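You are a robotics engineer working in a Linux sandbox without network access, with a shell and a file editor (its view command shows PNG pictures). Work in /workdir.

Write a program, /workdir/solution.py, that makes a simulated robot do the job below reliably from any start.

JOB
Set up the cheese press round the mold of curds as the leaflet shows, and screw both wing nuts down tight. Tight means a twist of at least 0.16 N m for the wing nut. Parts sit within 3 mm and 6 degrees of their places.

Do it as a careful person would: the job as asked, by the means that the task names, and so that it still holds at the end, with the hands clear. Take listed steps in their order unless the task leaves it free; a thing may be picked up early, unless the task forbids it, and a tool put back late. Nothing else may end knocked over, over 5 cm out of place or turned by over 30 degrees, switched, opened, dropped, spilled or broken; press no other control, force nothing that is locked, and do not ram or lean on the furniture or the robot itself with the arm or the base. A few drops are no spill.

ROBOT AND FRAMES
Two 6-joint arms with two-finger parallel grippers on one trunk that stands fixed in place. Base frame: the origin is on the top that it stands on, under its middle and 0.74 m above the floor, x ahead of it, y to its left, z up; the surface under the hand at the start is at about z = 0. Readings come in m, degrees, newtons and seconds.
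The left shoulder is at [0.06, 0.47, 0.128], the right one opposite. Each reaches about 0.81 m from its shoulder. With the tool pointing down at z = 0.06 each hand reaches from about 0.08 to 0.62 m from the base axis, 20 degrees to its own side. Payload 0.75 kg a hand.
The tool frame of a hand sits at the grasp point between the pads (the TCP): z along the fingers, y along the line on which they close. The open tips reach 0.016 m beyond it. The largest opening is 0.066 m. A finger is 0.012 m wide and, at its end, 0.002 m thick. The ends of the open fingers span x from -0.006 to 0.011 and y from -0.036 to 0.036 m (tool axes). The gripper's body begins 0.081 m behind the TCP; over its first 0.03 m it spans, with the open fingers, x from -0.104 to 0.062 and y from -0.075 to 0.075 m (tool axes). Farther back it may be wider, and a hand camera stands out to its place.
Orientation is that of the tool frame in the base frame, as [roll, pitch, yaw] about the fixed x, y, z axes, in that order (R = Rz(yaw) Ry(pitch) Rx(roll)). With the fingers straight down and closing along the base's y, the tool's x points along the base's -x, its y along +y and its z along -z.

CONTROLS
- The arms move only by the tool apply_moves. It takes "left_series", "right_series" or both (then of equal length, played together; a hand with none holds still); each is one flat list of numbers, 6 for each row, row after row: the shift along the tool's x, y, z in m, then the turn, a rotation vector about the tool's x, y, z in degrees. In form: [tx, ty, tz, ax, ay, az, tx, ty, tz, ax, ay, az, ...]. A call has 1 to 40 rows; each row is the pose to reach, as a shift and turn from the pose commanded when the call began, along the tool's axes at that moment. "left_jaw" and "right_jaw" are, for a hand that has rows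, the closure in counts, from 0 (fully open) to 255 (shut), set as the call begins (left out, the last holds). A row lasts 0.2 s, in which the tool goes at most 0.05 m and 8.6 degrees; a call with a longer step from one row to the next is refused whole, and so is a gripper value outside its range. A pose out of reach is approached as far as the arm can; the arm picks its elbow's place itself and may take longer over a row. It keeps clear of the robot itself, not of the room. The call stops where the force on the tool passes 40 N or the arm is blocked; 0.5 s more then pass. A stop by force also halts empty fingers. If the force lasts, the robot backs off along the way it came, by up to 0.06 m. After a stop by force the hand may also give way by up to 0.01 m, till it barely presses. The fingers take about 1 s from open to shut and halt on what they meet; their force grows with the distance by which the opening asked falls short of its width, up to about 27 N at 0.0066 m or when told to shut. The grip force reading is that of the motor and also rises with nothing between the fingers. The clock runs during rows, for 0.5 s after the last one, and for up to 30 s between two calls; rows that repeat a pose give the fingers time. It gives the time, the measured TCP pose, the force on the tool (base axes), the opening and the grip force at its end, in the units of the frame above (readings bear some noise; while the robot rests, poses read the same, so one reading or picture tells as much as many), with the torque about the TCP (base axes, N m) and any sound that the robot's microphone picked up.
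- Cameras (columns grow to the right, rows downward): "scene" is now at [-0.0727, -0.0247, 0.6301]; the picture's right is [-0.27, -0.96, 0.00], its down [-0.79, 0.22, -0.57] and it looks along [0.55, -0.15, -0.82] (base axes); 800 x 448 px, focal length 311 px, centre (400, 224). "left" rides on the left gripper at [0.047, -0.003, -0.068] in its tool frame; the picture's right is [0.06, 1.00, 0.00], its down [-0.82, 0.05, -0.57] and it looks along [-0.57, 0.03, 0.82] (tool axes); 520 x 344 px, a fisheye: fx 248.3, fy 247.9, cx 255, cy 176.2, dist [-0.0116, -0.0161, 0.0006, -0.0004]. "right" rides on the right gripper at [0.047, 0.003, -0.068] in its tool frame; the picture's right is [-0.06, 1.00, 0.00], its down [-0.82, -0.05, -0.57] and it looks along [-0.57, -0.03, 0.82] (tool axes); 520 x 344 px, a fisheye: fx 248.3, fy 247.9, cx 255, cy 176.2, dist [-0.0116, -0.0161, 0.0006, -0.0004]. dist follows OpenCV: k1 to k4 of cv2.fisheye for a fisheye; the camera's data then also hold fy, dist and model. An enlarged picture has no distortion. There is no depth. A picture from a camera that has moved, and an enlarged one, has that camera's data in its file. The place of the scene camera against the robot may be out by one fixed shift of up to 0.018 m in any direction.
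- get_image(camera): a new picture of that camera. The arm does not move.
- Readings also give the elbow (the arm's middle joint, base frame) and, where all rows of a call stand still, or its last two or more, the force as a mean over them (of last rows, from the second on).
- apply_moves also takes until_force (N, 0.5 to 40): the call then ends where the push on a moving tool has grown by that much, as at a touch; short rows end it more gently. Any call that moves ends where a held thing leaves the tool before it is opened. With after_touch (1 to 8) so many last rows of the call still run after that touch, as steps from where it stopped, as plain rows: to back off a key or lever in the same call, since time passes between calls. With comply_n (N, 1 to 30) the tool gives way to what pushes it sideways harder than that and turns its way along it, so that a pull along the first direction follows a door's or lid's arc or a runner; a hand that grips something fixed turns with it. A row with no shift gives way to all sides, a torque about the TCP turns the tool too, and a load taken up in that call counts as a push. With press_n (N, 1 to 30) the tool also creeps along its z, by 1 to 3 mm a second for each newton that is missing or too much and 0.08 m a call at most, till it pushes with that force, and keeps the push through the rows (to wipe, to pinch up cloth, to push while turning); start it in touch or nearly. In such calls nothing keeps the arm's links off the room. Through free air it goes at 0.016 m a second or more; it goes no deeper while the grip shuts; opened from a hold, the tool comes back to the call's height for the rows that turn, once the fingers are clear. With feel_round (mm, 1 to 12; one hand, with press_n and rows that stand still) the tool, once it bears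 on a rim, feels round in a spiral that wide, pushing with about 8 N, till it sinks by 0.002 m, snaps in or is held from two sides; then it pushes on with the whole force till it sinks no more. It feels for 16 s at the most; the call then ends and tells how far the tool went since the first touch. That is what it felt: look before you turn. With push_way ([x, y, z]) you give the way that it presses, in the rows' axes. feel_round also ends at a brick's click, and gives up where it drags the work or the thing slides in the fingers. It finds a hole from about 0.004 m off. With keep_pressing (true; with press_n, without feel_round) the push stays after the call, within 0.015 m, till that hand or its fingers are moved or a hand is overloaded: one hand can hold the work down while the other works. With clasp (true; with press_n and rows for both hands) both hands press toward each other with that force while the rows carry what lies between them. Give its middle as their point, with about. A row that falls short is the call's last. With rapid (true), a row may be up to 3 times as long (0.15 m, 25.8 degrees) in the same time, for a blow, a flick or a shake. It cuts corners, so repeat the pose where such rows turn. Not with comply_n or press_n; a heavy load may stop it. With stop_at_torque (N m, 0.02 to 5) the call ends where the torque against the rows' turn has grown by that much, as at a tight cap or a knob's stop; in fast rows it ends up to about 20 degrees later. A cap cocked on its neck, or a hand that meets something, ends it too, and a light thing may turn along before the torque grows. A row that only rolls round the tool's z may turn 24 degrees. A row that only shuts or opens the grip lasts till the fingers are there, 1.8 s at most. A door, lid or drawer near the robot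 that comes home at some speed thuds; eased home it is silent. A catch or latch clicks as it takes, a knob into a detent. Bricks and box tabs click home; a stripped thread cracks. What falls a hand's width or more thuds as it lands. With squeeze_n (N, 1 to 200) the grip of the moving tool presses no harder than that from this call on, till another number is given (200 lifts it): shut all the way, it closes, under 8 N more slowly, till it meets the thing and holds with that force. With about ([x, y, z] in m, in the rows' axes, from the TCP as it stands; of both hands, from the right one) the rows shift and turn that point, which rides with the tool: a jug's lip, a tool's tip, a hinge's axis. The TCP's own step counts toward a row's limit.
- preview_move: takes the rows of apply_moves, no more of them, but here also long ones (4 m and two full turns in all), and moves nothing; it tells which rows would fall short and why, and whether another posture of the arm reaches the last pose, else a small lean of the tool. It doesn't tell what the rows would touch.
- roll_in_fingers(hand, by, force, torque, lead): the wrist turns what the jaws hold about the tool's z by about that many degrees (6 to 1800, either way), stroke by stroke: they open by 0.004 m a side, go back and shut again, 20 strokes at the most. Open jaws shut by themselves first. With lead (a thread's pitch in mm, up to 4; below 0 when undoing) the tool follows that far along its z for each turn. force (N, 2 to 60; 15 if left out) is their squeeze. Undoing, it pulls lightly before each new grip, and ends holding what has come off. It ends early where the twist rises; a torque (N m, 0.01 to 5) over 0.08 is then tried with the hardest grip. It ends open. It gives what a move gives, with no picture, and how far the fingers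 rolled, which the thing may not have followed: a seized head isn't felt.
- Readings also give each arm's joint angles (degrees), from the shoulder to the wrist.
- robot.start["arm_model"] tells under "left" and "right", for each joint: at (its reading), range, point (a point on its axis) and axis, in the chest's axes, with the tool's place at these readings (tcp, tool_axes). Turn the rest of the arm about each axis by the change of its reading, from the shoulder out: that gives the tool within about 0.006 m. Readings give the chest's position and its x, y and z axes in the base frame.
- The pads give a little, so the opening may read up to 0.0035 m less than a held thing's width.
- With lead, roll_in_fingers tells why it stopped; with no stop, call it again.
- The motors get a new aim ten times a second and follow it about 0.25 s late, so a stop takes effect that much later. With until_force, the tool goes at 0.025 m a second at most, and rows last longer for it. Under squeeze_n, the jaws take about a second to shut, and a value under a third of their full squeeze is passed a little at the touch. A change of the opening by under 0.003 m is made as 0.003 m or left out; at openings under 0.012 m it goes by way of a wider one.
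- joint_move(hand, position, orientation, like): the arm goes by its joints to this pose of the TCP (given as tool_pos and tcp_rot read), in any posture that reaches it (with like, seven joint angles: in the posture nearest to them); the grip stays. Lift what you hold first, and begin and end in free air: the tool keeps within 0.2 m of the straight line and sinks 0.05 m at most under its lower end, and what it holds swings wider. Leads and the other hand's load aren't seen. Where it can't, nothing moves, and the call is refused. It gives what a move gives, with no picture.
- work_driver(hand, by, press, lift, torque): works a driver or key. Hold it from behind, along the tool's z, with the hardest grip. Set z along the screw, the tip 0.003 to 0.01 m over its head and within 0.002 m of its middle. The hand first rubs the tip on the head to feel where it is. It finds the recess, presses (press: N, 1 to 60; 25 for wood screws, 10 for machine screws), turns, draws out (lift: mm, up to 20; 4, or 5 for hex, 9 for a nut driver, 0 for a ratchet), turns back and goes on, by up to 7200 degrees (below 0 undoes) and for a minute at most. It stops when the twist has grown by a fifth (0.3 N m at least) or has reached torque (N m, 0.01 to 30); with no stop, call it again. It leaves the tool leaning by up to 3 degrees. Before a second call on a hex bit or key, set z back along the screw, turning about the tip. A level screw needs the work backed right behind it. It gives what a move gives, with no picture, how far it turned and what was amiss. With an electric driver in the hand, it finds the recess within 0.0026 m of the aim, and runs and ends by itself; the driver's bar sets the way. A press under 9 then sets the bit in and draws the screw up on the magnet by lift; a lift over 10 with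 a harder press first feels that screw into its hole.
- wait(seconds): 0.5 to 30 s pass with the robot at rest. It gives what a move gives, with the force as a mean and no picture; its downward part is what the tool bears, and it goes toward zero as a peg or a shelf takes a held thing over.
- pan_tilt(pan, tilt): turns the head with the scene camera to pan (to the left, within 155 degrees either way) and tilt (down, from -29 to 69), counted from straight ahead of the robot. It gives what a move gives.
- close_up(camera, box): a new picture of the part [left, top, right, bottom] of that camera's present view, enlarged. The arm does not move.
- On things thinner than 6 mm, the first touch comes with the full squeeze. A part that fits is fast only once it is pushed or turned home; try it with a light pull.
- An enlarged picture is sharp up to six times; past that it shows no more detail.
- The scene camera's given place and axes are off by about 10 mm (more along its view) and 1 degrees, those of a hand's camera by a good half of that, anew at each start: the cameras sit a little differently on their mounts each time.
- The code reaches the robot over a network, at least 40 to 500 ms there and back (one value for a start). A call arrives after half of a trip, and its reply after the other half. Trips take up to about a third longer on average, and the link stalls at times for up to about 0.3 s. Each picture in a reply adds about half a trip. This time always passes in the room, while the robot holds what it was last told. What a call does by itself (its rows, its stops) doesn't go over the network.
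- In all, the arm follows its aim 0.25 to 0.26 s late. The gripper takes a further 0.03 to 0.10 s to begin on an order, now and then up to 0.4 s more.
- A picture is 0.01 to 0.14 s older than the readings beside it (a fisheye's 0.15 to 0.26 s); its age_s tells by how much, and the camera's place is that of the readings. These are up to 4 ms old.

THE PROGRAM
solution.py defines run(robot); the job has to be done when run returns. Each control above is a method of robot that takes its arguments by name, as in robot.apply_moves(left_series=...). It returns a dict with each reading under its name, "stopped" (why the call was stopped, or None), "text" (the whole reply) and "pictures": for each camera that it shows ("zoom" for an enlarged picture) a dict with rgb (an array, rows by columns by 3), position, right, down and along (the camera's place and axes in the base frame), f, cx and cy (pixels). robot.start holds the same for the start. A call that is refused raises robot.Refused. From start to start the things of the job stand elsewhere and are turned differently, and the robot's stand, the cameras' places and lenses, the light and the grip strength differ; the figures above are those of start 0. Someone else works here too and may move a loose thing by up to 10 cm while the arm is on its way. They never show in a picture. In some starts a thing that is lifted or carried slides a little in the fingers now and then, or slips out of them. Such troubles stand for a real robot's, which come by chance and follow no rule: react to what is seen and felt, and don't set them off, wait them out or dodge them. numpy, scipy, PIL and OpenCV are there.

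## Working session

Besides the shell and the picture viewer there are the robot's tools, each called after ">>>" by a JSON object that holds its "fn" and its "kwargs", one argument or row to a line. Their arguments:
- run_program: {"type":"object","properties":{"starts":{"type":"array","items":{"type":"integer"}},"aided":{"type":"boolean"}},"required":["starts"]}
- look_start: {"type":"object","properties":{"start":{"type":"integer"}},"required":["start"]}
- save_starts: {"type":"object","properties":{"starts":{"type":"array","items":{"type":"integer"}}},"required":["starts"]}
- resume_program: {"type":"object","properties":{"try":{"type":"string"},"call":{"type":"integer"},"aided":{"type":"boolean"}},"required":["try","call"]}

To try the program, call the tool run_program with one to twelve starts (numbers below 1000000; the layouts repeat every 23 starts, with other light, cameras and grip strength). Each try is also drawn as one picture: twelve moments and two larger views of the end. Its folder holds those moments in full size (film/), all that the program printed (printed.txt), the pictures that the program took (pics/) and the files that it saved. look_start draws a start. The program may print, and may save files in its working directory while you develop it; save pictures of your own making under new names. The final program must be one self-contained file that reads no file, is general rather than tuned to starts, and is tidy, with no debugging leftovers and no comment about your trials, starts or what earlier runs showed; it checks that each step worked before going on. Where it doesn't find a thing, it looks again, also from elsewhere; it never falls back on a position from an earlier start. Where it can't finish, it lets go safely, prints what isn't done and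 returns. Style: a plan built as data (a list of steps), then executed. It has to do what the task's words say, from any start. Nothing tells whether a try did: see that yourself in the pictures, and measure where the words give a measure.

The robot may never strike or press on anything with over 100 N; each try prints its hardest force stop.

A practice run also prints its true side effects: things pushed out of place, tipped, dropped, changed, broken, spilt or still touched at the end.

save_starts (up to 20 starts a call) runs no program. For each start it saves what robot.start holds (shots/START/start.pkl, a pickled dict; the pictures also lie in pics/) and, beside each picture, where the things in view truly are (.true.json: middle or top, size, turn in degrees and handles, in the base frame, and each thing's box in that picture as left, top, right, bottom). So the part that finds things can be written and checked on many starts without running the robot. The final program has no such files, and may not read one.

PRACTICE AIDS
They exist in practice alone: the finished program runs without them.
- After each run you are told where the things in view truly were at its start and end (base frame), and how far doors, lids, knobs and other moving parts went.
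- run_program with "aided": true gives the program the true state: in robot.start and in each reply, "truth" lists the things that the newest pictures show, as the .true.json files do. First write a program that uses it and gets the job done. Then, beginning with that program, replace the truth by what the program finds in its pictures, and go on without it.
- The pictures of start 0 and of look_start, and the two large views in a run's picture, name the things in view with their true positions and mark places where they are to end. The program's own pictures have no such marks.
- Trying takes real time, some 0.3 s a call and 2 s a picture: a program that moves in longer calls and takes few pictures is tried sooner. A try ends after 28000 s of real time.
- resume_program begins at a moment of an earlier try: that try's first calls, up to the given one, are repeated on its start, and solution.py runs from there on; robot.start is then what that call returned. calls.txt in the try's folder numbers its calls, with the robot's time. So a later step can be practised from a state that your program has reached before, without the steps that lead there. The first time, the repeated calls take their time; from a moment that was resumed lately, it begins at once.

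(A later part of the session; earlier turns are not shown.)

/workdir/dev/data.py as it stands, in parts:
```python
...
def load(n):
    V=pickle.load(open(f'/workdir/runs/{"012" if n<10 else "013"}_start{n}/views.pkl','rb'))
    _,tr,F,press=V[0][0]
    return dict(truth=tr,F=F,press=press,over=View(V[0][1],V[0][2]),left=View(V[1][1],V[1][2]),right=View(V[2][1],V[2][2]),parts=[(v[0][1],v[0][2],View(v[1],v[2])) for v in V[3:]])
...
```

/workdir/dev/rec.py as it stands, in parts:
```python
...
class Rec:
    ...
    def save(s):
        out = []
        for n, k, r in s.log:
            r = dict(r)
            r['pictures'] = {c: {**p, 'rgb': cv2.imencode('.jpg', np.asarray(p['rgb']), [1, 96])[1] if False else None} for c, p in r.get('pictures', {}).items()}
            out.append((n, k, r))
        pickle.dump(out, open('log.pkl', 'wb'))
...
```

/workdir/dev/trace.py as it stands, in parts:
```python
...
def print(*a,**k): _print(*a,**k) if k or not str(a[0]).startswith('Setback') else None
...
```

>>> {"fn": "run_program", "kwargs": {
  "starts": [230002,253003,276005,299007,322009,345010,368013,391014,414016,437018,460019,483021],
  "aided": false
}}

```text
start 230002: the program ran to its end; ended at 1550 s after 840 calls; force stops 1, the hardest at 40 N; side effects: none; picture: runs/041_start230002/film.png
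truly, at the start (base frame, m): drip pan middle [0.176, 0.309, 0.019], turned -142.0 degrees; cheese mold middle [0.459, 0.353, 0.053], turned 38.0 degrees; follower disc middle [0.341, -0.187, 0.026], turned -88.0 degrees; pusher block middle [0.317, -0.385, 0.035], turned 34.0 degrees; cross bar middle [0.468, -0.361, 0.02], turned -43.0 degrees; thrust collar middle [0.184, -0.24, 0.012], turned 90.0 degrees; thrust collar middle [0.148, -0.138, 0.007], turned 92.0 degrees; wing nut middle [0.237, -0.331, 0.019], turned -21.0 degrees; wing nut middle [0.288, -0.11, 0.011], turned 1.0 degrees; cheese press base middle [0.305, 0.05, 0.095], turned -90.0 degrees; blue peg board middle [0.359, -0.252, 0.009], turned -88.0 degrees; cheese press leaflet middle [0.645, 0.05, 0.133], turned -90.0 degrees; blue cutting board middle [0.357, 0.352, 0.005], turned -91.0 degrees
truly, at the end (base frame, m): drip pan middle [0.305, 0.049, 0.044], turned -98.0 degrees; cheese mold middle [0.305, 0.051, 0.079], turned -3.0 degrees; follower disc middle [0.305, 0.051, 0.105], turned -51.0 degrees; pusher block middle [0.306, 0.052, 0.124], turned 96.0 degrees; cross bar middle [0.304, 0.05, 0.159], turned -90.0 degrees; thrust collar middle [0.305, 0.15, 0.176], turned 60.0 degrees; thrust collar middle [0.304, -0.05, 0.176], turned 87.0 degrees; wing nut middle [0.305, 0.15, 0.195], turned 62.0 degrees; wing nut middle [0.305, -0.05, 0.195], turned -21.0 degrees; blue cutting board middle [0.357, 0.352, 0.005], turned -91.0 degrees; blue peg board middle [0.359, -0.252, 0.009], turned -88.0 degrees
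Setback with right wing nut: no grip is free
Setback with right wing nut: the right arm was stopped: stopped in row 3 (right hand): the held thing left the tool; the commanded pose is now the measured one
Setback with right wing nut: the right arm was stopped: stopped in row 2 (right hand): the force on the tool passed its limit at 40 N (the readings are from after the stop); the commanded pose is now the measured one
The right wing nut bore a twist of 0.44 N m.
The left wing nut bore a twist of 0.42 N m.
The press is set up and tight.

start 253003: the program ran to its end; ended at 1968 s after 1018 calls; force stops 0; side effects: none; picture: runs/041_start253003/film.png
truly, at the start (base frame, m): drip pan middle [0.197, 0.323, 0.021], turned 103.0 degrees; cheese mold middle [0.487, 0.349, 0.053], turned 167.0 degrees; follower disc middle [0.34, -0.19, 0.026], turned -90.0 degrees; pusher block middle [0.326, -0.363, 0.035], turned 103.0 degrees; cross bar middle [0.474, -0.207, 0.02], turned 69.0 degrees; thrust collar middle [0.155, -0.31, 0.007], turned 103.0 degrees; thrust collar middle [0.168, -0.132, 0.01], turned -86.0 degrees; wing nut middle [0.138, -0.135, 0.009], turned 62.0 degrees; wing nut middle [0.175, -0.39, 0.009], turned 148.0 degrees; cheese press base middle [0.305, 0.05, 0.095], turned -90.0 degrees; blue peg board middle [0.355, -0.255, 0.009], turned -90.0 degrees; cheese press leaflet middle [0.645, 0.05, 0.133], turned -90.0 degrees; blue cutting board middle [0.345, 0.347, 0.005], turned -84.0 degrees
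truly, at the end (base frame, m): drip pan middle [0.305, 0.049, 0.044], turned 90.0 degrees; cheese mold middle [0.304, 0.05, 0.079], turned 136.0 degrees; follower disc middle [0.304, 0.049, 0.105], turned -51.0 degrees; pusher block middle [0.304, 0.048, 0.124], turned 149.0 degrees; cross bar middle [0.304, 0.049, 0.159], turned 90.0 degrees; thrust collar middle [0.305, -0.051, 0.176], turned 110.0 degrees; thrust collar middle [0.305, 0.149, 0.176], turned 21.0 degrees; wing nut middle [0.305, -0.05, 0.195], turned -18.0 degrees; wing nut middle [0.305, 0.15, 0.195], turned 50.0 degrees; blue cutting board middle [0.345, 0.347, 0.005], turned -84.0 degrees; blue peg board middle [0.355, -0.255, 0.009], turned -90.0 degrees
Setback with drip pan: the part has been moved
Setback with left collar: the part has been moved
Setback with left wing nut: the fingers missed the part
Setback with left wing nut: the fingers missed the part
The right wing nut bore a twist of 0.41 N m.
The left wing nut bore a twist of 0.41 N m.
The press is set up and tight.

start 276005: the program ran to its end; ended at 1473 s after 795 calls; force stops 0; side effects: none; picture: runs/041_start276005/film.png
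truly, at the start (base frame, m): drip pan middle [0.223, 0.24, 0.021], turned -84.0 degrees; cheese mold middle [0.426, 0.333, 0.053], turned -64.0 degrees; follower disc middle [0.339, -0.317, 0.026], turned 84.0 degrees; pusher block middle [0.341, -0.541, 0.021], turned -7.0 degrees; cross bar middle [0.461, -0.447, 0.02], turned 101.0 degrees; thrust collar middle [0.188, -0.32, 0.017], turned 99.0 degrees; thrust collar middle [0.187, -0.378, 0.017], turned 39.0 degrees; wing nut middle [0.278, -0.452, 0.019], turned -88.0 degrees; wing nut middle [0.233, -0.295, 0.019], turned 60.0 degrees; cheese press base middle [0.305, -0.05, 0.095], turned -90.0 degrees; blue peg board middle [0.348, -0.358, 0.009], turned -94.0 degrees; blue cutting board middle [0.326, 0.291, 0.005], turned -95.0 degrees; cheese press leaflet middle [0.638, 0.021, 0.133], turned -91.0 degrees
truly, at the end (base frame, m): drip pan middle [0.306, -0.05, 0.044], turned -92.0 degrees; cheese mold middle [0.305, -0.05, 0.079], turned -148.0 degrees; follower disc middle [0.305, -0.05, 0.105], turned 110.0 degrees; pusher block middle [0.305, -0.051, 0.124], turned -11.0 degrees; cross bar middle [0.305, -0.051, 0.159], turned 90.0 degrees; thrust collar middle [0.305, -0.15, 0.176], turned 102.0 degrees; thrust collar middle [0.306, 0.05, 0.176], turned -75.0 degrees; wing nut middle [0.305, 0.05, 0.195], turned 46.0 degrees; wing nut middle [0.305, -0.15, 0.195], turned 160.0 degrees; blue peg board middle [0.348, -0.358, 0.009], turned -94.0 degrees; blue cutting board middle [0.326, 0.291, 0.005], turned -95.0 degrees
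Setback with follower: the part has been moved
Setback with left wing nut: the part sits too crookedly in the fingers
The right wing nut bore a twist of 0.42 N m.
The left wing nut bore a twist of 0.49 N m.
The press is set up and tight.

start 299007: the program ran to its end; ended at 1575 s after 818 calls; force stops 0; side effects: none; picture: runs/041_start299007/film.png
truly, at the start (base frame, m): drip pan middle [0.24, 0.402, 0.021], turned -7.0 degrees; cheese mold middle [0.41, 0.418, 0.053], turned -47.0 degrees; follower disc middle [0.311, -0.199, 0.026], turned 162.0 degrees; pusher block middle [0.41, -0.358, 0.035], turned -136.0 degrees; cross bar middle [0.469, -0.179, 0.02], turned 102.0 degrees; thrust collar middle [0.226, -0.218, 0.017], turned 85.0 degrees; thrust collar middle [0.277, -0.303, 0.017], turned 36.0 degrees; wing nut middle [0.207, -0.382, 0.019], turned -79.0 degrees; wing nut middle [0.163, -0.313, 0.009], turned 32.0 degrees; cheese press base middle [0.305, 0.05, 0.095], turned -90.0 degrees; blue peg board middle [0.355, -0.255, 0.009], turned -90.0 degrees; cheese press leaflet middle [0.644, 0.055, 0.133], turned -90.0 degrees; blue cutting board middle [0.332, 0.373, 0.005], turned -96.0 degrees
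truly, at the end (base frame, m): drip pan middle [0.306, 0.05, 0.044], turned -90.0 degrees; cheese mold middle [0.306, 0.05, 0.079], turned -92.0 degrees; follower disc middle [0.306, 0.05, 0.105], turned 177.0 degrees; pusher block middle [0.305, 0.05, 0.124], turned -59.0 degrees; cross bar middle [0.305, 0.051, 0.159], turned 90.0 degrees; thrust collar middle [0.305, 0.15, 0.176], turned 170.0 degrees; thrust collar middle [0.306, -0.05, 0.176], turned 60.0 degrees; wing nut middle [0.305, 0.15, 0.195], turned 63.0 degrees; wing nut middle [0.305, -0.05, 0.195], turned -44.0 degrees; blue cutting board middle [0.332, 0.373, 0.005], turned -96.0 degrees; blue peg board middle [0.355, -0.255, 0.009], turned -90.0 degrees
The right wing nut bore a twist of 0.63 N m.
The left wing nut bore a twist of 0.41 N m.
The press is set up and tight.

start 322009: the program ran to its end; ended at 1488 s after 749 calls; force stops 0; side effects: none; picture: runs/041_start322009/film.png
truly, at the start (base frame, m): drip pan middle [0.195, 0.253, 0.021], turned 85.0 degrees; cheese mold middle [0.411, 0.219, 0.053], turned -65.0 degrees; follower disc middle [0.356, -0.385, 0.026], turned -118.0 degrees; pusher block middle [0.518, -0.31, 0.035], turned -156.0 degrees; cross bar middle [0.455, -0.355, 0.02], turned -90.0 degrees; thrust collar middle [0.148, -0.336, 0.007], turned -166.0 degrees; thrust collar middle [0.195, -0.196, 0.01], turned -179.0 degrees; wing nut middle [0.249, -0.343, 0.019], turned 51.0 degrees; wing nut middle [0.196, -0.376, 0.019], turned 109.0 degrees; blue peg board middle [0.355, -0.355, 0.009], turned -90.0 degrees; blue cutting board middle [0.32, 0.274, 0.005], turned -80.0 degrees; cheese press base middle [0.305, -0.05, 0.095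], turned -90.0 degrees
truly, at the end (base frame, m): drip pan middle [0.305, -0.05, 0.044], turned 77.0 degrees; cheese mold middle [0.305, -0.049, 0.079], turned -121.0 degrees; follower disc middle [0.305, -0.049, 0.105], turned -69.0 degrees; pusher block middle [0.305, -0.049, 0.124], turned -117.0 degrees; cross bar middle [0.305, -0.05, 0.159], turned -89.0 degrees; thrust collar middle [0.306, -0.15, 0.176], turned -173.0 degrees; thrust collar middle [0.304, 0.05, 0.176], turned -98.0 degrees; wing nut middle [0.305, -0.15, 0.195], turned -130.0 degrees; wing nut middle [0.305, 0.05, 0.195], turned -150.0 degrees; blue peg board middle [0.355, -0.355, 0.009], turned -90.0 degrees; blue cutting board middle [0.32, 0.274, 0.005], turned -80.0 degrees
The right wing nut bore a twist of 0.45 N m.
The left wing nut bore a twist of 0.47 N m.
The press is set up and tight.

start 345010: the program ran to its end; ended at 1331 s after 742 calls; force stops 0; side effects: none; picture: runs/041_start345010/film.png
truly, at the start (base frame, m): drip pan middle [0.19, 0.308, 0.021], turned 153.0 degrees; cheese mold middle [0.363, 0.295, 0.053], turned -109.0 degrees; follower disc middle [0.427, -0.256, 0.026], turned -171.0 degrees; pusher block middle [0.395, -0.436, 0.035], turned -23.0 degrees; cross bar middle [0.46, -0.37, 0.02], turned 0.0 degrees; thrust collar middle [0.242, -0.35, 0.017], turned 15.0 degrees; thrust collar middle [0.146, -0.203, 0.007], turned 47.0 degrees; wing nut middle [0.174, -0.313, 0.009], turned 92.0 degrees; wing nut middle [0.173, -0.385, 0.009], turned -137.0 degrees; cheese press base middle [0.305, 0.0, 0.095], turned -90.0 degrees; blue peg board middle [0.354, -0.322, 0.009], turned -88.0 degrees; cheese press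 leaflet middle [0.645, 0.0, 0.133], turned -90.0 degrees; blue cutting board middle [0.354, 0.329, 0.005], turned -91.0 degrees
truly, at the end (base frame, m): drip pan middle [0.305, 0.0, 0.044], turned 99.0 degrees; cheese mold middle [0.304, -0.001, 0.079], turned -156.0 degrees; follower disc middle [0.304, -0.001, 0.105], turned -147.0 degrees; pusher block middle [0.304, -0.001, 0.124], turned -3.0 degrees; cross bar middle [0.305, 0.001, 0.159], turned 90.0 degrees; thrust collar middle [0.305, -0.1, 0.176], turned 44.0 degrees; thrust collar middle [0.305, 0.1, 0.176], turned 123.0 degrees; wing nut middle [0.305, -0.1, 0.195], turned -19.0 degrees; wing nut middle [0.305, 0.1, 0.195], turned 42.0 degrees; blue cutting board middle [0.354, 0.329, 0.005], turned -91.0 degrees; blue peg board middle [0.354, -0.322, 0.009], turned -88.0 degrees
The right wing nut bore a twist of 0.42 N m.
The left wing nut bore a twist of 0.55 N m.
The press is set up and tight.

start 368013: the program ran to its end; ended at 1313 s after 675 calls; force stops 0; side effects: none; picture: runs/041_start368013/film.png
truly, at the start (base frame, m): drip pan middle [0.243, 0.184, 0.021], turned -101.0 degrees; cheese mold middle [0.452, 0.307, 0.053], turned 84.0 degrees; follower disc middle [0.34, -0.29, 0.026], turned -90.0 degrees; pusher block middle [0.367, -0.378, 0.035], turned -139.0 degrees; cross bar middle [0.506, -0.293, 0.02], turned 94.0 degrees; thrust collar middle [0.284, -0.437, 0.017], turned 57.0 degrees; thrust collar middle [0.16, -0.243, 0.007], turned 60.0 degrees; wing nut middle [0.177, -0.322, 0.009], turned 89.0 degrees; wing nut middle [0.231, -0.412, 0.019], turned 81.0 degrees; blue cutting board middle [0.31, 0.254, 0.005], turned -89.0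 degrees; blue peg board middle [0.355, -0.355, 0.009], turned -90.0 degrees; cheese press base middle [0.305, -0.05, 0.095], turned -90.0 degrees
truly, at the end (base frame, m): drip pan middle [0.305, -0.05, 0.044], turned -97.0 degrees; cheese mold middle [0.305, -0.05, 0.079], turned 43.0 degrees; follower disc middle [0.305, -0.05, 0.105], turned -53.0 degrees; pusher block middle [0.305, -0.049, 0.124], turned -84.0 degrees; cross bar middle [0.305, -0.051, 0.159], turned 90.0 degrees; thrust collar middle [0.305, -0.151, 0.176], turned 100.0 degrees; thrust collar middle [0.305, 0.049, 0.176], turned 92.0 degrees; wing nut middle [0.305, 0.05, 0.195], turned 50.0 degrees; wing nut middle [0.305, -0.15, 0.195], turned -127.0 degrees; blue peg board middle [0.355, -0.355, 0.009], turned -90.0 degrees; blue cutting board middle [0.31, 0.254, 0.005], turned -89.0 degrees
The right wing nut bore a twist of 0.40 N m.
The left wing nut bore a twist of 0.55 N m.
The press is set up and tight.

start 391014: the program ran to its end; ended at 773 s after 388 calls; force stops 0; side effects: none; picture: runs/041_start391014/film.png
truly, at the start (base frame, m): drip pan middle [0.235, 0.285, 0.021], turned -74.0 degrees; cheese mold middle [0.443, 0.248, 0.053], turned -33.0 degrees; follower disc middle [0.312, -0.251, 0.026], turned -58.0 degrees; pusher block middle [0.387, -0.421, 0.035], turned 4.0 degrees; cross bar middle [0.455, -0.355, 0.02], turned -90.0 degrees; thrust collar middle [0.293, -0.4, 0.017], turned 89.0 degrees; thrust collar middle [0.196, -0.354, 0.017], turned -155.0 degrees; wing nut middle [0.179, -0.262, 0.01], turned -103.0 degrees; wing nut middle [0.224, -0.508, 0.009], turned 28.0 degrees; blue cutting board middle [0.308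, 0.249, 0.005], turned -96.0 degrees; blue peg board middle [0.355, -0.355, 0.009], turned -90.0 degrees; cheese press base middle [0.305, -0.05, 0.095], turned -90.0 degrees
truly, at the end (base frame, m): drip pan middle [0.305, -0.05, 0.044], turned -146.0 degrees; cheese mold middle [0.304, -0.049, 0.079], turned -70.0 degrees; cross bar middle [0.306, -0.05, 0.159], turned -90.0 degrees; thrust collar middle [0.305, -0.15, 0.176], turned 129.0 degrees; wing nut middle [0.159, -0.002, 0.009], turned -140.0 degrees; cheese press base middle [0.305, -0.05, 0.095], turned -90.0 degrees; blue cutting board middle [0.308, 0.249, 0.005], turned -96.0 degrees; blue peg board middle [0.355, -0.355, 0.009], turned -90.0 degrees
Setback with cross bar: the part has been moved
Setback with right wing nut: the right arm finds no free way
Setback with right wing nut: the right arm finds no free way
Setback with right wing nut: the right arm finds no free way
Setback with right wing nut: the right arm finds no free way
Setback with right wing nut: the right arm finds no free way
Setback with right wing nut: the right arm finds no free way
Setback with right wing nut: the right arm finds no free way
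Setback with right wing nut: the right arm finds no free way
Setback with right wing nut: the right arm finds no free way
Setback with right wing nut: the right arm finds no free way
Setback with right wing nut: the right arm finds no free way
Setback with right wing nut: the right arm finds no free way
Setback with clearing the hands: the right arm finds no free way
Setback with clearing the hands: the right arm finds no free way
Setback with clearing the hands: the right arm finds no free way
Setback with clearing the hands: the right arm finds no free way
Setback with clearing the hands: the right arm finds no free way
Setback with clearing the hands: the right arm finds no free way
Setback with clearing the hands: the right arm finds no free way
Setback with clearing the hands: the right arm finds no free way
Setback with clearing the hands: the right arm finds no free way
Setback with clearing the hands: the right arm finds no free way
Setback with clearing the hands: the right arm finds no free way
Setback with clearing the hands: the right arm finds no free way
Not done: right wing nut, left wing nut, running the left wing nut down, tightening the right wing nut, tightening the left wing nut

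start 414016: the program ran to its end; ended at 1597 s after 807 calls; force stops 0; side effects: none; picture: runs/041_start414016/film.png
truly, at the start (base frame, m): drip pan middle [0.222, 0.315, 0.021], turned -141.0 degrees; cheese mold middle [0.458, 0.291, 0.053], turned 171.0 degrees; follower disc middle [0.34, -0.29, 0.026], turned -90.0 degrees; pusher block middle [0.556, -0.398, 0.021], turned -81.0 degrees; cross bar middle [0.349, -0.497, 0.02], turned -94.0 degrees; thrust collar middle [0.191, -0.296, 0.017], turned -67.0 degrees; thrust collar middle [0.153, -0.254, 0.007], turned -61.0 degrees; wing nut middle [0.25, -0.434, 0.019], turned -78.0 degrees; wing nut middle [0.167, -0.383, 0.009], turned 117.0 degrees; blue peg board middle [0.355, -0.355, 0.009], turned -90.0 degrees; blue cutting board middle [0.347, 0.276, 0.005], turned -82.0 degrees; cheese press base middle [0.305, -0.05, 0.095], turned -90.0 degrees
truly, at the end (base frame, m): drip pan middle [0.305, -0.05, 0.044], turned 153.0 degrees; cheese mold middle [0.306, -0.049, 0.079], turned 134.0 degrees; follower disc middle [0.306, -0.049, 0.105], turned -68.0 degrees; pusher block middle [0.306, -0.049, 0.124], turned 172.0 degrees; cross bar middle [0.305, -0.05, 0.159], turned -90.0 degrees; thrust collar middle [0.304, 0.05, 0.176], turned -26.0 degrees; thrust collar middle [0.305, -0.149, 0.176], turned -79.0 degrees; wing nut middle [0.305, 0.05, 0.195], turned 43.0 degrees; wing nut middle [0.305, -0.15, 0.195], turned -17.0 degrees; blue peg board middle [0.355, -0.355, 0.009], turned -90.0 degrees; blue cutting board middle [0.347, 0.276, 0.005], turned -82.0 degrees
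Setback with cross bar: the part has slid in the fingers
Setback with right collar: the part has been moved
The right wing nut bore a twist of 0.42 N m.
The left wing nut bore a twist of 0.48 N m.
The press is set up and tight.

start 437018: the program ran to its end; ended at 1342 s after 672 calls; force stops 0; side effects: none; picture: runs/041_start437018/film.png
truly, at the start (base frame, m): drip pan middle [0.184, 0.299, 0.021], turned -59.0 degrees; cheese mold middle [0.456, 0.395, 0.053], turned 65.0 degrees; follower disc middle [0.343, -0.216, 0.026], turned -105.0 degrees; pusher block middle [0.355, -0.338, 0.035], turned -119.0 degrees; cross bar middle [0.433, -0.235, 0.02], turned -91.0 degrees; thrust collar middle [0.255, -0.241, 0.017], turned -73.0 degrees; thrust collar middle [0.217, -0.32, 0.017], turned 165.0 degrees; wing nut middle [0.156, -0.302, 0.009], turned 116.0 degrees; wing nut middle [0.215, -0.393, 0.011], turned 180.0 degrees; cheese press base middle [0.305, 0.05, 0.095], turned -90.0 degrees; blue peg board middle [0.333, -0.234, 0.009], turned -91.0 degrees; cheese press leaflet middle [0.63, -0.058, 0.133], turned -90.0 degrees; blue cutting board middle [0.345, 0.353, 0.005], turned -88.0 degrees
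truly, at the end (base frame, m): drip pan middle [0.305, 0.05, 0.044], turned -89.0 degrees; cheese mold middle [0.305, 0.051, 0.079], turned 17.0 degrees; follower disc middle [0.305, 0.051, 0.105], turned -71.0 degrees; pusher block middle [0.305, 0.05, 0.124], turned -63.0 degrees; cross bar middle [0.305, 0.05, 0.159], turned -91.0 degrees; thrust collar middle [0.305, 0.15, 0.176], turned -19.0 degrees; thrust collar middle [0.305, -0.05, 0.176], turned -180.0 degrees; wing nut middle [0.305, -0.05, 0.195], turned -19.0 degrees; wing nut middle [0.305, 0.15, 0.195], turned -89.0 degrees; blue cutting board middle [0.345, 0.353, 0.005], turned -88.0 degrees; blue peg board middle [0.333, -0.234, 0.009], turned -91.0 degrees
The right wing nut bore a twist of 0.48 N m.
The left wing nut bore a twist of 0.42 N m.
The press is set up and tight.

start 460019: the program ran to its end; ended at 1727 s after 857 calls; force stops 0; side effects: none; picture: runs/041_start460019/film.png
truly, at the start (base frame, m): drip pan middle [0.196, 0.29, 0.021], turned 19.0 degrees; cheese mold middle [0.456, 0.393, 0.053], turned 167.0 degrees; follower disc middle [0.328, -0.192, 0.026], turned -88.0 degrees; pusher block middle [0.271, -0.426, 0.021], turned 173.0 degrees; cross bar middle [0.445, -0.253, 0.02], turned -88.0 degrees; thrust collar middle [0.194, -0.284, 0.017], turned 31.0 degrees; thrust collar middle [0.185, -0.368, 0.017], turned 73.0 degrees; wing nut middle [0.238, -0.409, 0.012], turned 114.0 degrees; wing nut middle [0.232, -0.204, 0.019], turned -91.0 degrees; cheese press base middle [0.305, 0.05, 0.095], turned -90.0 degrees; blue peg board middle [0.345, -0.256, 0.009], turned -88.0 degrees; cheese press leaflet middle [0.63, 0.079, 0.133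], turned -91.0 degrees; blue cutting board middle [0.343, 0.333, 0.005], turned -90.0 degrees
truly, at the end (base frame, m): drip pan middle [0.303, 0.051, 0.044], turned -7.0 degrees; cheese mold middle [0.302, 0.051, 0.079], turned 122.0 degrees; follower disc middle [0.302, 0.052, 0.105], turned -67.0 degrees; pusher block middle [0.301, 0.053, 0.124], turned 149.0 degrees; cross bar middle [0.302, 0.052, 0.159], turned -88.0 degrees; thrust collar middle [0.304, -0.049, 0.176], turned 43.0 degrees; thrust collar middle [0.3, 0.151, 0.176], turned 136.0 degrees; wing nut middle [0.3, 0.151, 0.195], turned 122.0 degrees; wing nut middle [0.305, -0.048, 0.195], turned 162.0 degrees; blue cutting board middle [0.343, 0.333, 0.005], turned -90.0 degrees; blue peg board middle [0.345, -0.256, 0.009], turned -88.0 degrees
Setback with cross bar: the right arm was stopped: stopped in row 7 (right hand): the held thing left the tool; the commanded pose is now the measured one
Setback with cross bar: the right hand is held back
Setback with left wing nut: the left arm was stopped: stopped in row 10 (left hand): the held thing left the tool; the commanded pose is now the measured one
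The right wing nut bore a twist of 0.57 N m.
The left wing nut bore a twist of 0.42 N m.
The press is set up and tight.

start 483021: the program ran to its end; ended at 4023 s after 1172 calls; force stops 0; side effects: none; picture: runs/041_start483021/film.png
truly, at the start (base frame, m): drip pan middle [0.19, 0.244, 0.021], turned 180.0 degrees; cheese mold middle [0.446, 0.308, 0.053], turned 133.0 degrees; follower disc middle [0.375, -0.324, 0.026], turned 12.0 degrees; pusher block middle [0.394, -0.488, 0.035], turned 144.0 degrees; cross bar middle [0.465, -0.36, 0.02], turned -90.0 degrees; thrust collar middle [0.191, -0.495, 0.01], turned 85.0 degrees; thrust collar middle [0.272, -0.21, 0.012], turned -116.0 degrees; wing nut middle [0.191, -0.219, 0.009], turned 167.0 degrees; wing nut middle [0.281, -0.459, 0.019], turned 83.0 degrees; blue cutting board middle [0.343, 0.253, 0.005], turned -92.0 degrees; blue peg board middle [0.365, -0.36, 0.009], turned -90.0 degrees; cheese press base middle [0.305, -0.05, 0.095], turned -90.0 degrees
truly, at the end (base frame, m): drip pan middle [0.305, -0.048, 0.044], turned 179.0 degrees; cheese mold middle [0.306, -0.05, 0.08], turned 58.0 degrees; follower disc middle [0.305, -0.049, 0.105], turned 56.0 degrees; pusher block middle [0.305, -0.049, 0.124], turned 163.0 degrees; cross bar middle [0.452, -0.066, 0.018], turned -98.0 degrees; thrust collar middle [0.191, -0.495, 0.01], turned 85.0 degrees; thrust collar middle [0.272, -0.21, 0.012], turned -116.0 degrees; wing nut middle [0.191, -0.219, 0.009], turned 167.0 degrees; wing nut middle [0.281, -0.462, 0.019], turned 83.0 degrees; blue peg board middle [0.365, -0.36, 0.009], turned -90.0 degrees
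Setback with cross bar: the bar is not found
Setback with cross bar: the bar is not found
Setback with cross bar: the part has been moved
Setback with cross bar: the bar is not found
Setback with cross bar: the bar is not found
Setback with cross bar: the bar is not found
Setback with cross bar: the bar is not found
Setback with cross bar: the bar is not found
Setback with cross bar: the bar is not found
Setback with cross bar: the bar is not found
Setback with cross bar: the bar is not found
Setback with cross bar: the left arm finds no free way
Not done: cross bar, right collar, left collar, right wing nut, left wing nut, running the left wing nut down, tightening the right wing nut, tightening the left wing nut
```

```bash
cd /workdir
tail -32 runs/041_start391014/calls.txt | tr '\n' ';'; ls runs/041_start391014/pics | grep png | tail -8; ls runs/041_start391014/film
```

```text
357 716.0 s apply_moves;358 718.2 s apply_moves;359 718.4 s close_up;360 720.3 s apply_moves;361 720.5 s close_up;362 722.3 s apply_moves;363 724.6 s apply_moves;364 724.8 s close_up;365 728.5 s apply_moves;366 731.0 s apply_moves;367 732.1 s apply_moves;368 733.2 s apply_moves;369 733.4 s close_up;370 736.2 s apply_moves;371 737.3 s apply_moves;372 738.4 s apply_moves;373 739.5 s apply_moves;374 740.6 s apply_moves;375 741.7 s apply_moves;376 742.8 s apply_moves;377 743.9 s apply_moves;378 745.0 s apply_moves;379 746.1 s apply_moves;380 747.0 s apply_moves;381 749.4 s apply_moves;382 751.2 s apply_moves;383 753.3 s apply_moves;384 755.0 s apply_moves;385 755.1 s close_up;386 760.2 s apply_moves;387 760.4 s close_up;388 772.6 s apply_moves;399_zoom.png
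401_zoom.png
405_zoom.png
407_zoom.png
410_zoom.png
415_zoom.png
432_zoom.png
434_zoom.png
00_0s.png
01_22s.png
02_64s.png
03_88s.png
04_121s.png
05_174s.png
06_243s.png
07_308s.png
08_382s.png
09_483s.png
10_669s.png
11_773s.png
```

View /workdir/runs/041_start391014/film.png

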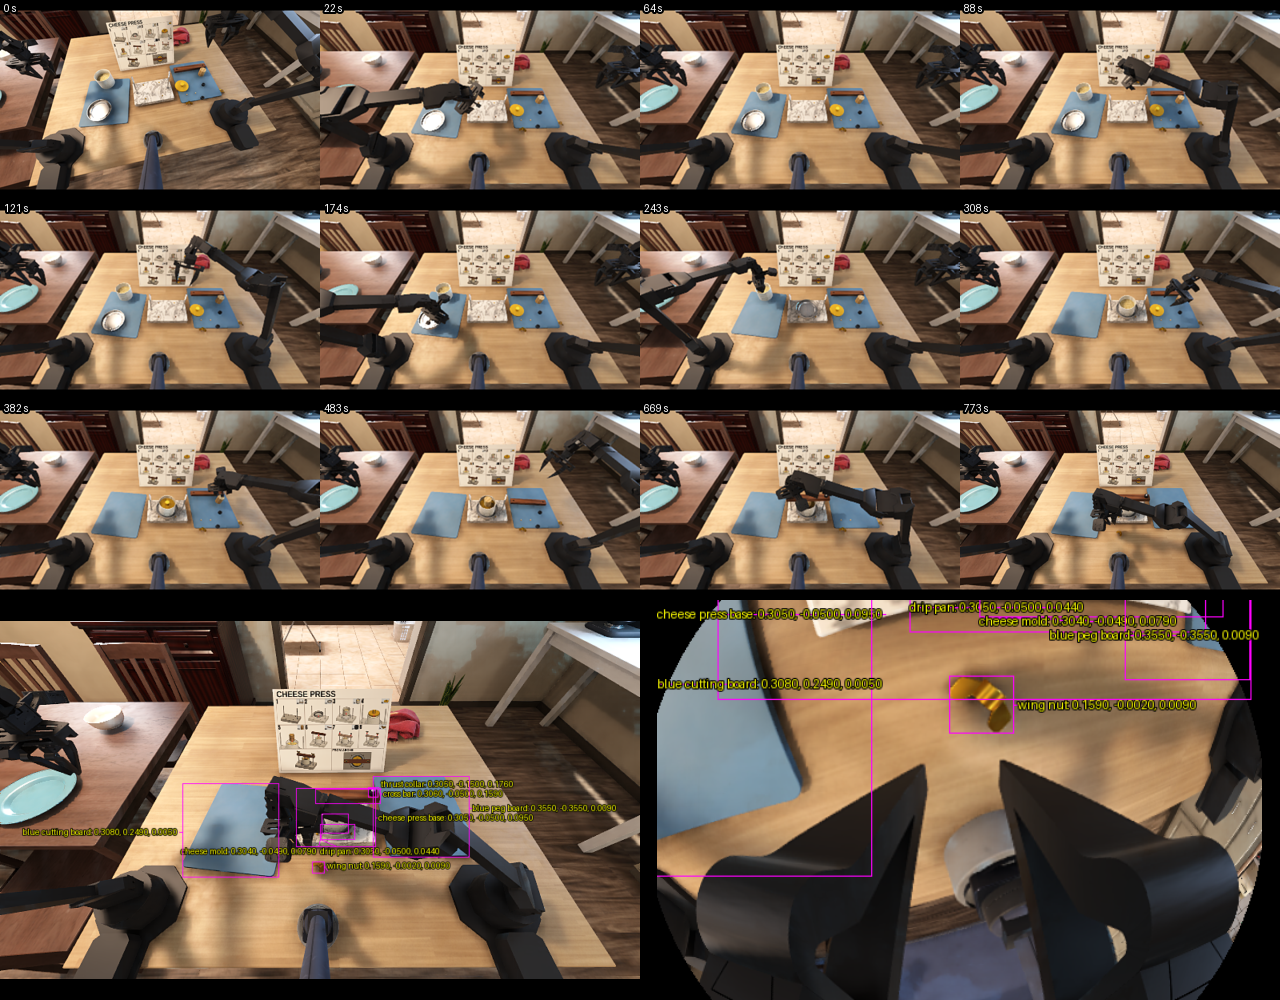

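View /workdir/runs/041_start483021/film.png

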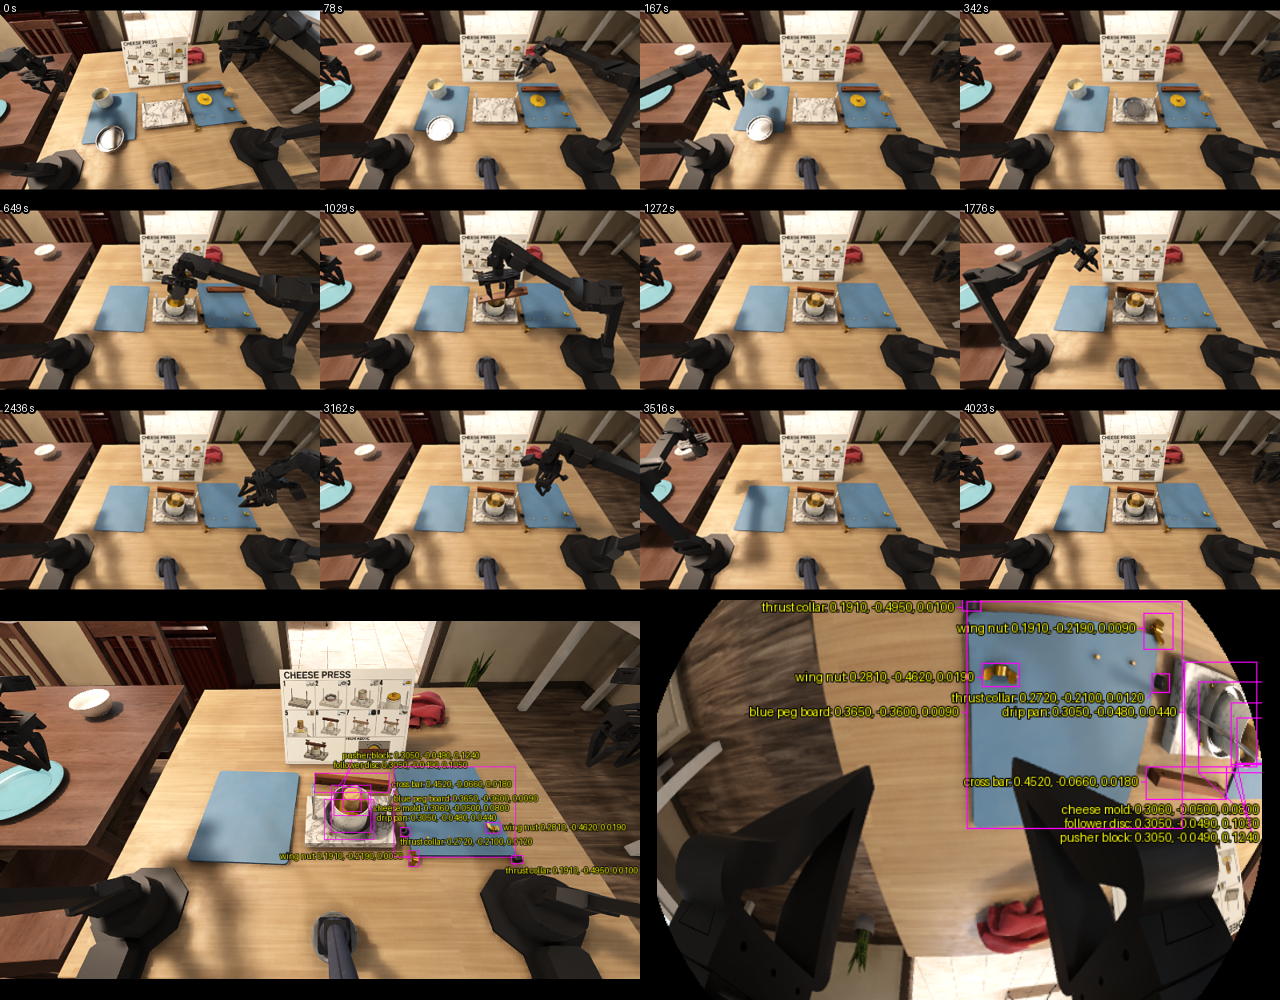

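```bash
cd /workdir/runs/041_start483021; awk '$2>880 && $2<1130' calls.txt | sed 's/apply_moves/m/; s/close_up/C/; s/ s / /' | tr '\n' ';'; echo; python3 - <<'E'
import glob,json
calls=[l.split() for l in open('calls.txt')]
pc=[c for c in calls if c[3] in('close_up','get_image')]
P=sorted(glob.glob('pics/*.png'),key=lambda p:int(p.split('/')[1].split('_')[0]))
print(len(pc),len(P),P[:5])
for c,p in zip(pc[::-1],P[::-1]):
    if 880<float(c[1])<1130: print(c[0],c[1],p,[round(x,3) for x in json.load(open(p[:-3]+'json'))['position']])
E
```

```text
365 884.2 m;366 889.4 m;367 889.9 C;368 893.5 m;369 894.0 C;370 897.9 m;371 898.4 C;372 904.3 m;373 909.7 m;374 910.2 C;375 916.2 m;376 916.7 C;377 921.5 m;378 921.9 C;379 931.3 m;380 931.8 C;381 933.3 C;382 934.0 C;383 954.7 m;384 955.2 C;385 960.5 m;386 961.0 C;387 969.4 m;388 973.3 m;389 973.8 C;390 981.3 m;391 981.8 C;392 989.5 m;393 990.0 C;394 996.1 m;395 1001.5 m;396 1002.0 C;397 1010.1 m;398 1013.6 m;399 1014.1 C;400 1017.6 m;401 1018.1 C;402 1023.4 m;403 1023.9 C;404 1028.9 m;405 1029.3 C;406 1038.7 m;407 1042.0 m;408 1042.5 C;409 1047.2 m;410 1047.7 C;411 1054.7 m;412 1057.9 m;413 1058.4 C;414 1060.0 C;415 1060.7 C;416 1081.4 m;417 1081.9 C;418 1086.2 m;419 1086.7 C;420 1095.9 m;421 1096.4 C;422 1097.9 C;423 1098.7 C;424 1119.7 m;425 1120.2 C;426 1129.3 m;427 1129.8 C;
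483 486 ['pics/000_scene.png', 'pics/000_left.png', 'pics/000_right.png', 'pics/006_scene.png', 'pics/007_zoom.png']
427 1129.8 pics/479_zoom.png [0.509, -0.12, 0.23]
425 1120.2 pics/477_zoom.png [0.364, -0.094, 0.276]
423 1098.7 pics/475_zoom.png [-0.069, -0.0, 0.63]
422 1097.9 pics/474_zoom.png [-0.069, -0.0, 0.63]
421 1096.4 pics/473_zoom.png [-0.069, -0.0, 0.63]
419 1086.7 pics/471_zoom.png [0.356, -0.058, 0.184]
417 1081.9 pics/468_zoom.png [0.412, -0.218, 0.292]
415 1060.7 pics/466_zoom.png [-0.069, -0.0, 0.63]
414 1060.0 pics/465_zoom.png [-0.069, -0.0, 0.63]
413 1058.4 pics/464_zoom.png [-0.069, -0.0, 0.63]
410 1047.7 pics/461_zoom.png [0.423, 0.562, 0.211]
408 1042.5 pics/459_zoom.png [0.303, 0.705, 0.306]
405 1029.3 pics/456_zoom.png [0.211, -0.049, 0.324]
403 1023.9 pics/453_zoom.png [0.422, -0.098, 0.257]
401 1018.1 pics/451_zoom.png [0.466, -0.382, 0.311]
399 1014.1 pics/449_zoom.png [0.252, -0.281, 0.248]
396 1002.0 pics/446_zoom.png [0.199, 0.1, 0.276]
393 990.0 pics/443_zoom.png [0.427, 0.162, 0.265]
391 981.8 pics/441_zoom.png [0.447, 0.454, 0.291]
389 973.8 pics/439_zoom.png [0.223, 0.335, 0.296]
386 961.0 pics/435_zoom.png [0.334, -0.088, 0.249]
384 955.2 pics/433_zoom.png [0.436, -0.208, 0.269]
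382 934.0 pics/431_zoom.png [-0.069, -0.0, 0.63]
381 933.3 pics/430_zoom.png [-0.069, -0.0, 0.63]
380 931.8 pics/429_zoom.png [-0.069, -0.0, 0.63]
378 921.9 pics/427_zoom.png [0.459, -0.202, 0.27]
376 916.7 pics/424_zoom.png [0.353, -0.023, 0.287]
374 910.2 pics/422_zoom.png [0.201, -0.035, 0.341]
371 898.4 pics/419_zoom.png [0.424, -0.095, 0.238]
369 894.0 pics/417_zoom.png [0.449, -0.391, 0.254]
367 889.9 pics/415_zoom.png [0.233, -0.268, 0.28]
```

```bash
cd /workdir/runs/041_start483021; awk '$2>650 && $2<850' calls.txt | sed 's/apply_moves/m/; s/close_up/C/; s/ s / /' | tr '\n' ';'; echo; cat > /workdir/dev/t70.py <<'E'
import glob,json,sys
from PIL import Image,ImageDraw
d='/workdir/runs/'+sys.argv[1]+'/'; a,b=map(float,sys.argv[2:4]); n=int(sys.argv[4]) if len(sys.argv)>4 else 5
pc=[c for c in (l.split() for l in open(d+'calls.txt')) if c[3] in('close_up','get_image')]
P=sorted(glob.glob(d+'pics/*.png'),key=lambda p:int(p.split('/')[-1].split('_')[0]))
S=[(c,p) for c,p in zip(pc[::-1],P[::-1]) if a<float(c[1])<b][::-1]; w=1300//n
W=Image.new('RGB',(w*n,w*((len(S)+n-1)//n)))
for i,(c,p) in enumerate(S):
    im=Image.open(p).convert('RGB'); im.thumbnail((w,w)); ImageDraw.Draw(im).text((3,3),f'{c[0]} {c[1]}s',fill=(0,255,0)); W.paste(im,(w*(i%n),w*(i//n)))
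W.save('/workdir/dev/sheet.png'); print(len(S))
E
python3 /workdir/dev/t70.py 041_start483021 660 800
```

```text
273 652.2 m;274 653.5 m;275 654.9 m;276 656.4 m;277 657.9 m;278 659.3 m;279 660.6 m;280 662.0 m;281 663.4 m;282 664.8 m;283 666.2 m;284 667.6 m;285 669.0 m;286 670.3 m;287 671.7 m;288 673.1 m;289 674.5 m;290 675.7 m;291 677.5 m;292 679.7 m;293 681.8 m;294 682.3 C;295 689.8 m;296 690.3 C;297 698.3 m;298 701.9 m;299 702.4 C;300 711.3 m;301 711.8 C;302 716.1 m;303 720.0 m;304 720.4 C;305 722.7 m;306 723.2 C;307 725.3 m;308 727.9 m;309 728.4 C;310 729.1 C;311 739.3 m;312 741.8 m;313 743.2 m;314 744.6 m;315 746.0 m;316 747.4 m;317 747.9 C;318 748.6 C;319 757.7 m;320 759.1 m;321 760.5 m;322 761.9 m;323 763.2 m;324 764.6 m;325 766.0 m;326 767.4 m;327 768.8 m;328 770.2 m;329 771.6 m;330 773.0 m;331 774.4 m;332 775.8 m;333 777.1 m;334 778.6 m;335 780.1 m;336 781.5 m;337 782.6 m;338 784.5 m;339 786.5 m;340 789.4 m;341 789.9 C;342 792.9 m;343 793.3 C;344 800.7 m;345 801.2 C;346 802.7 C;347 803.5 C;348 824.3 m;349 824.7 C;350 827.7 m;351 828.1 C;352 834.8 m;353 835.2 C;354 840.8 m;355 841.3 C;
12
```

View /workdir/dev/sheet.png

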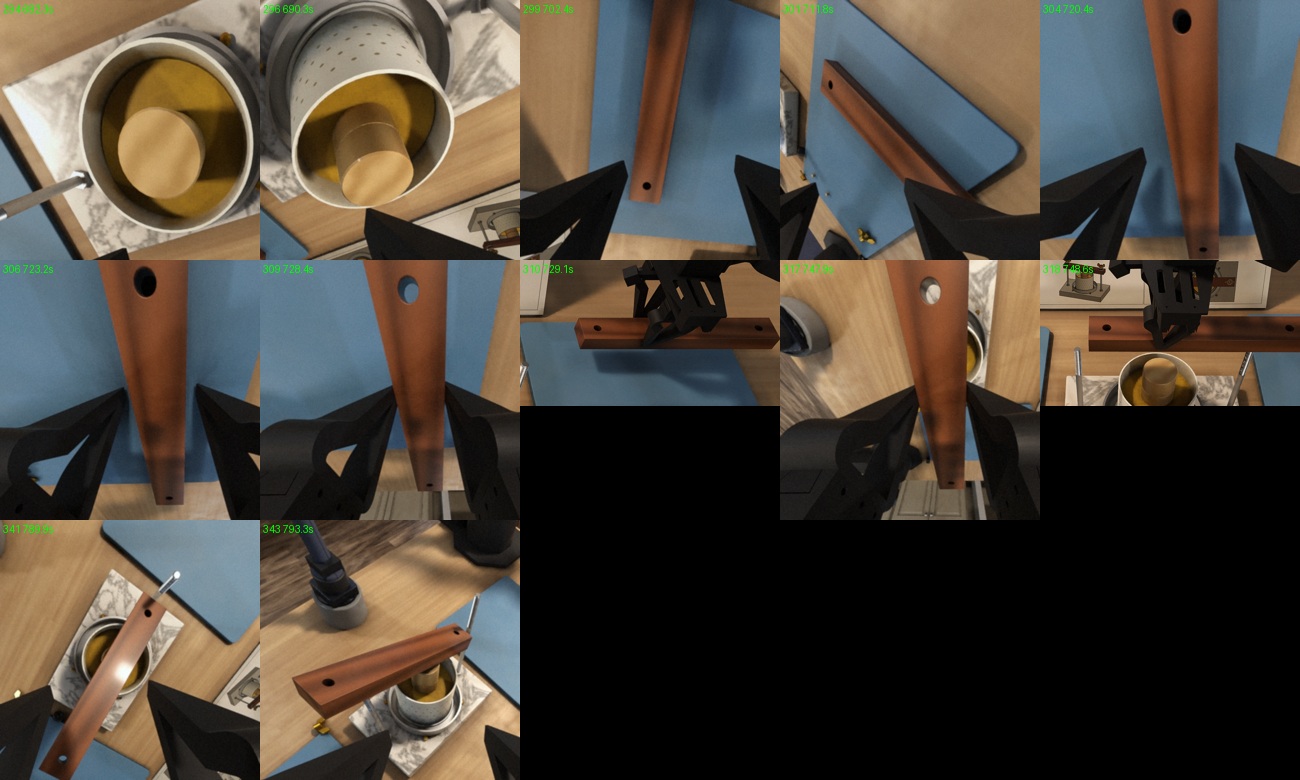

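```bash
cd /workdir; python3 dev/t70.py 041_start483021 745 830 3
```

```text
9
```

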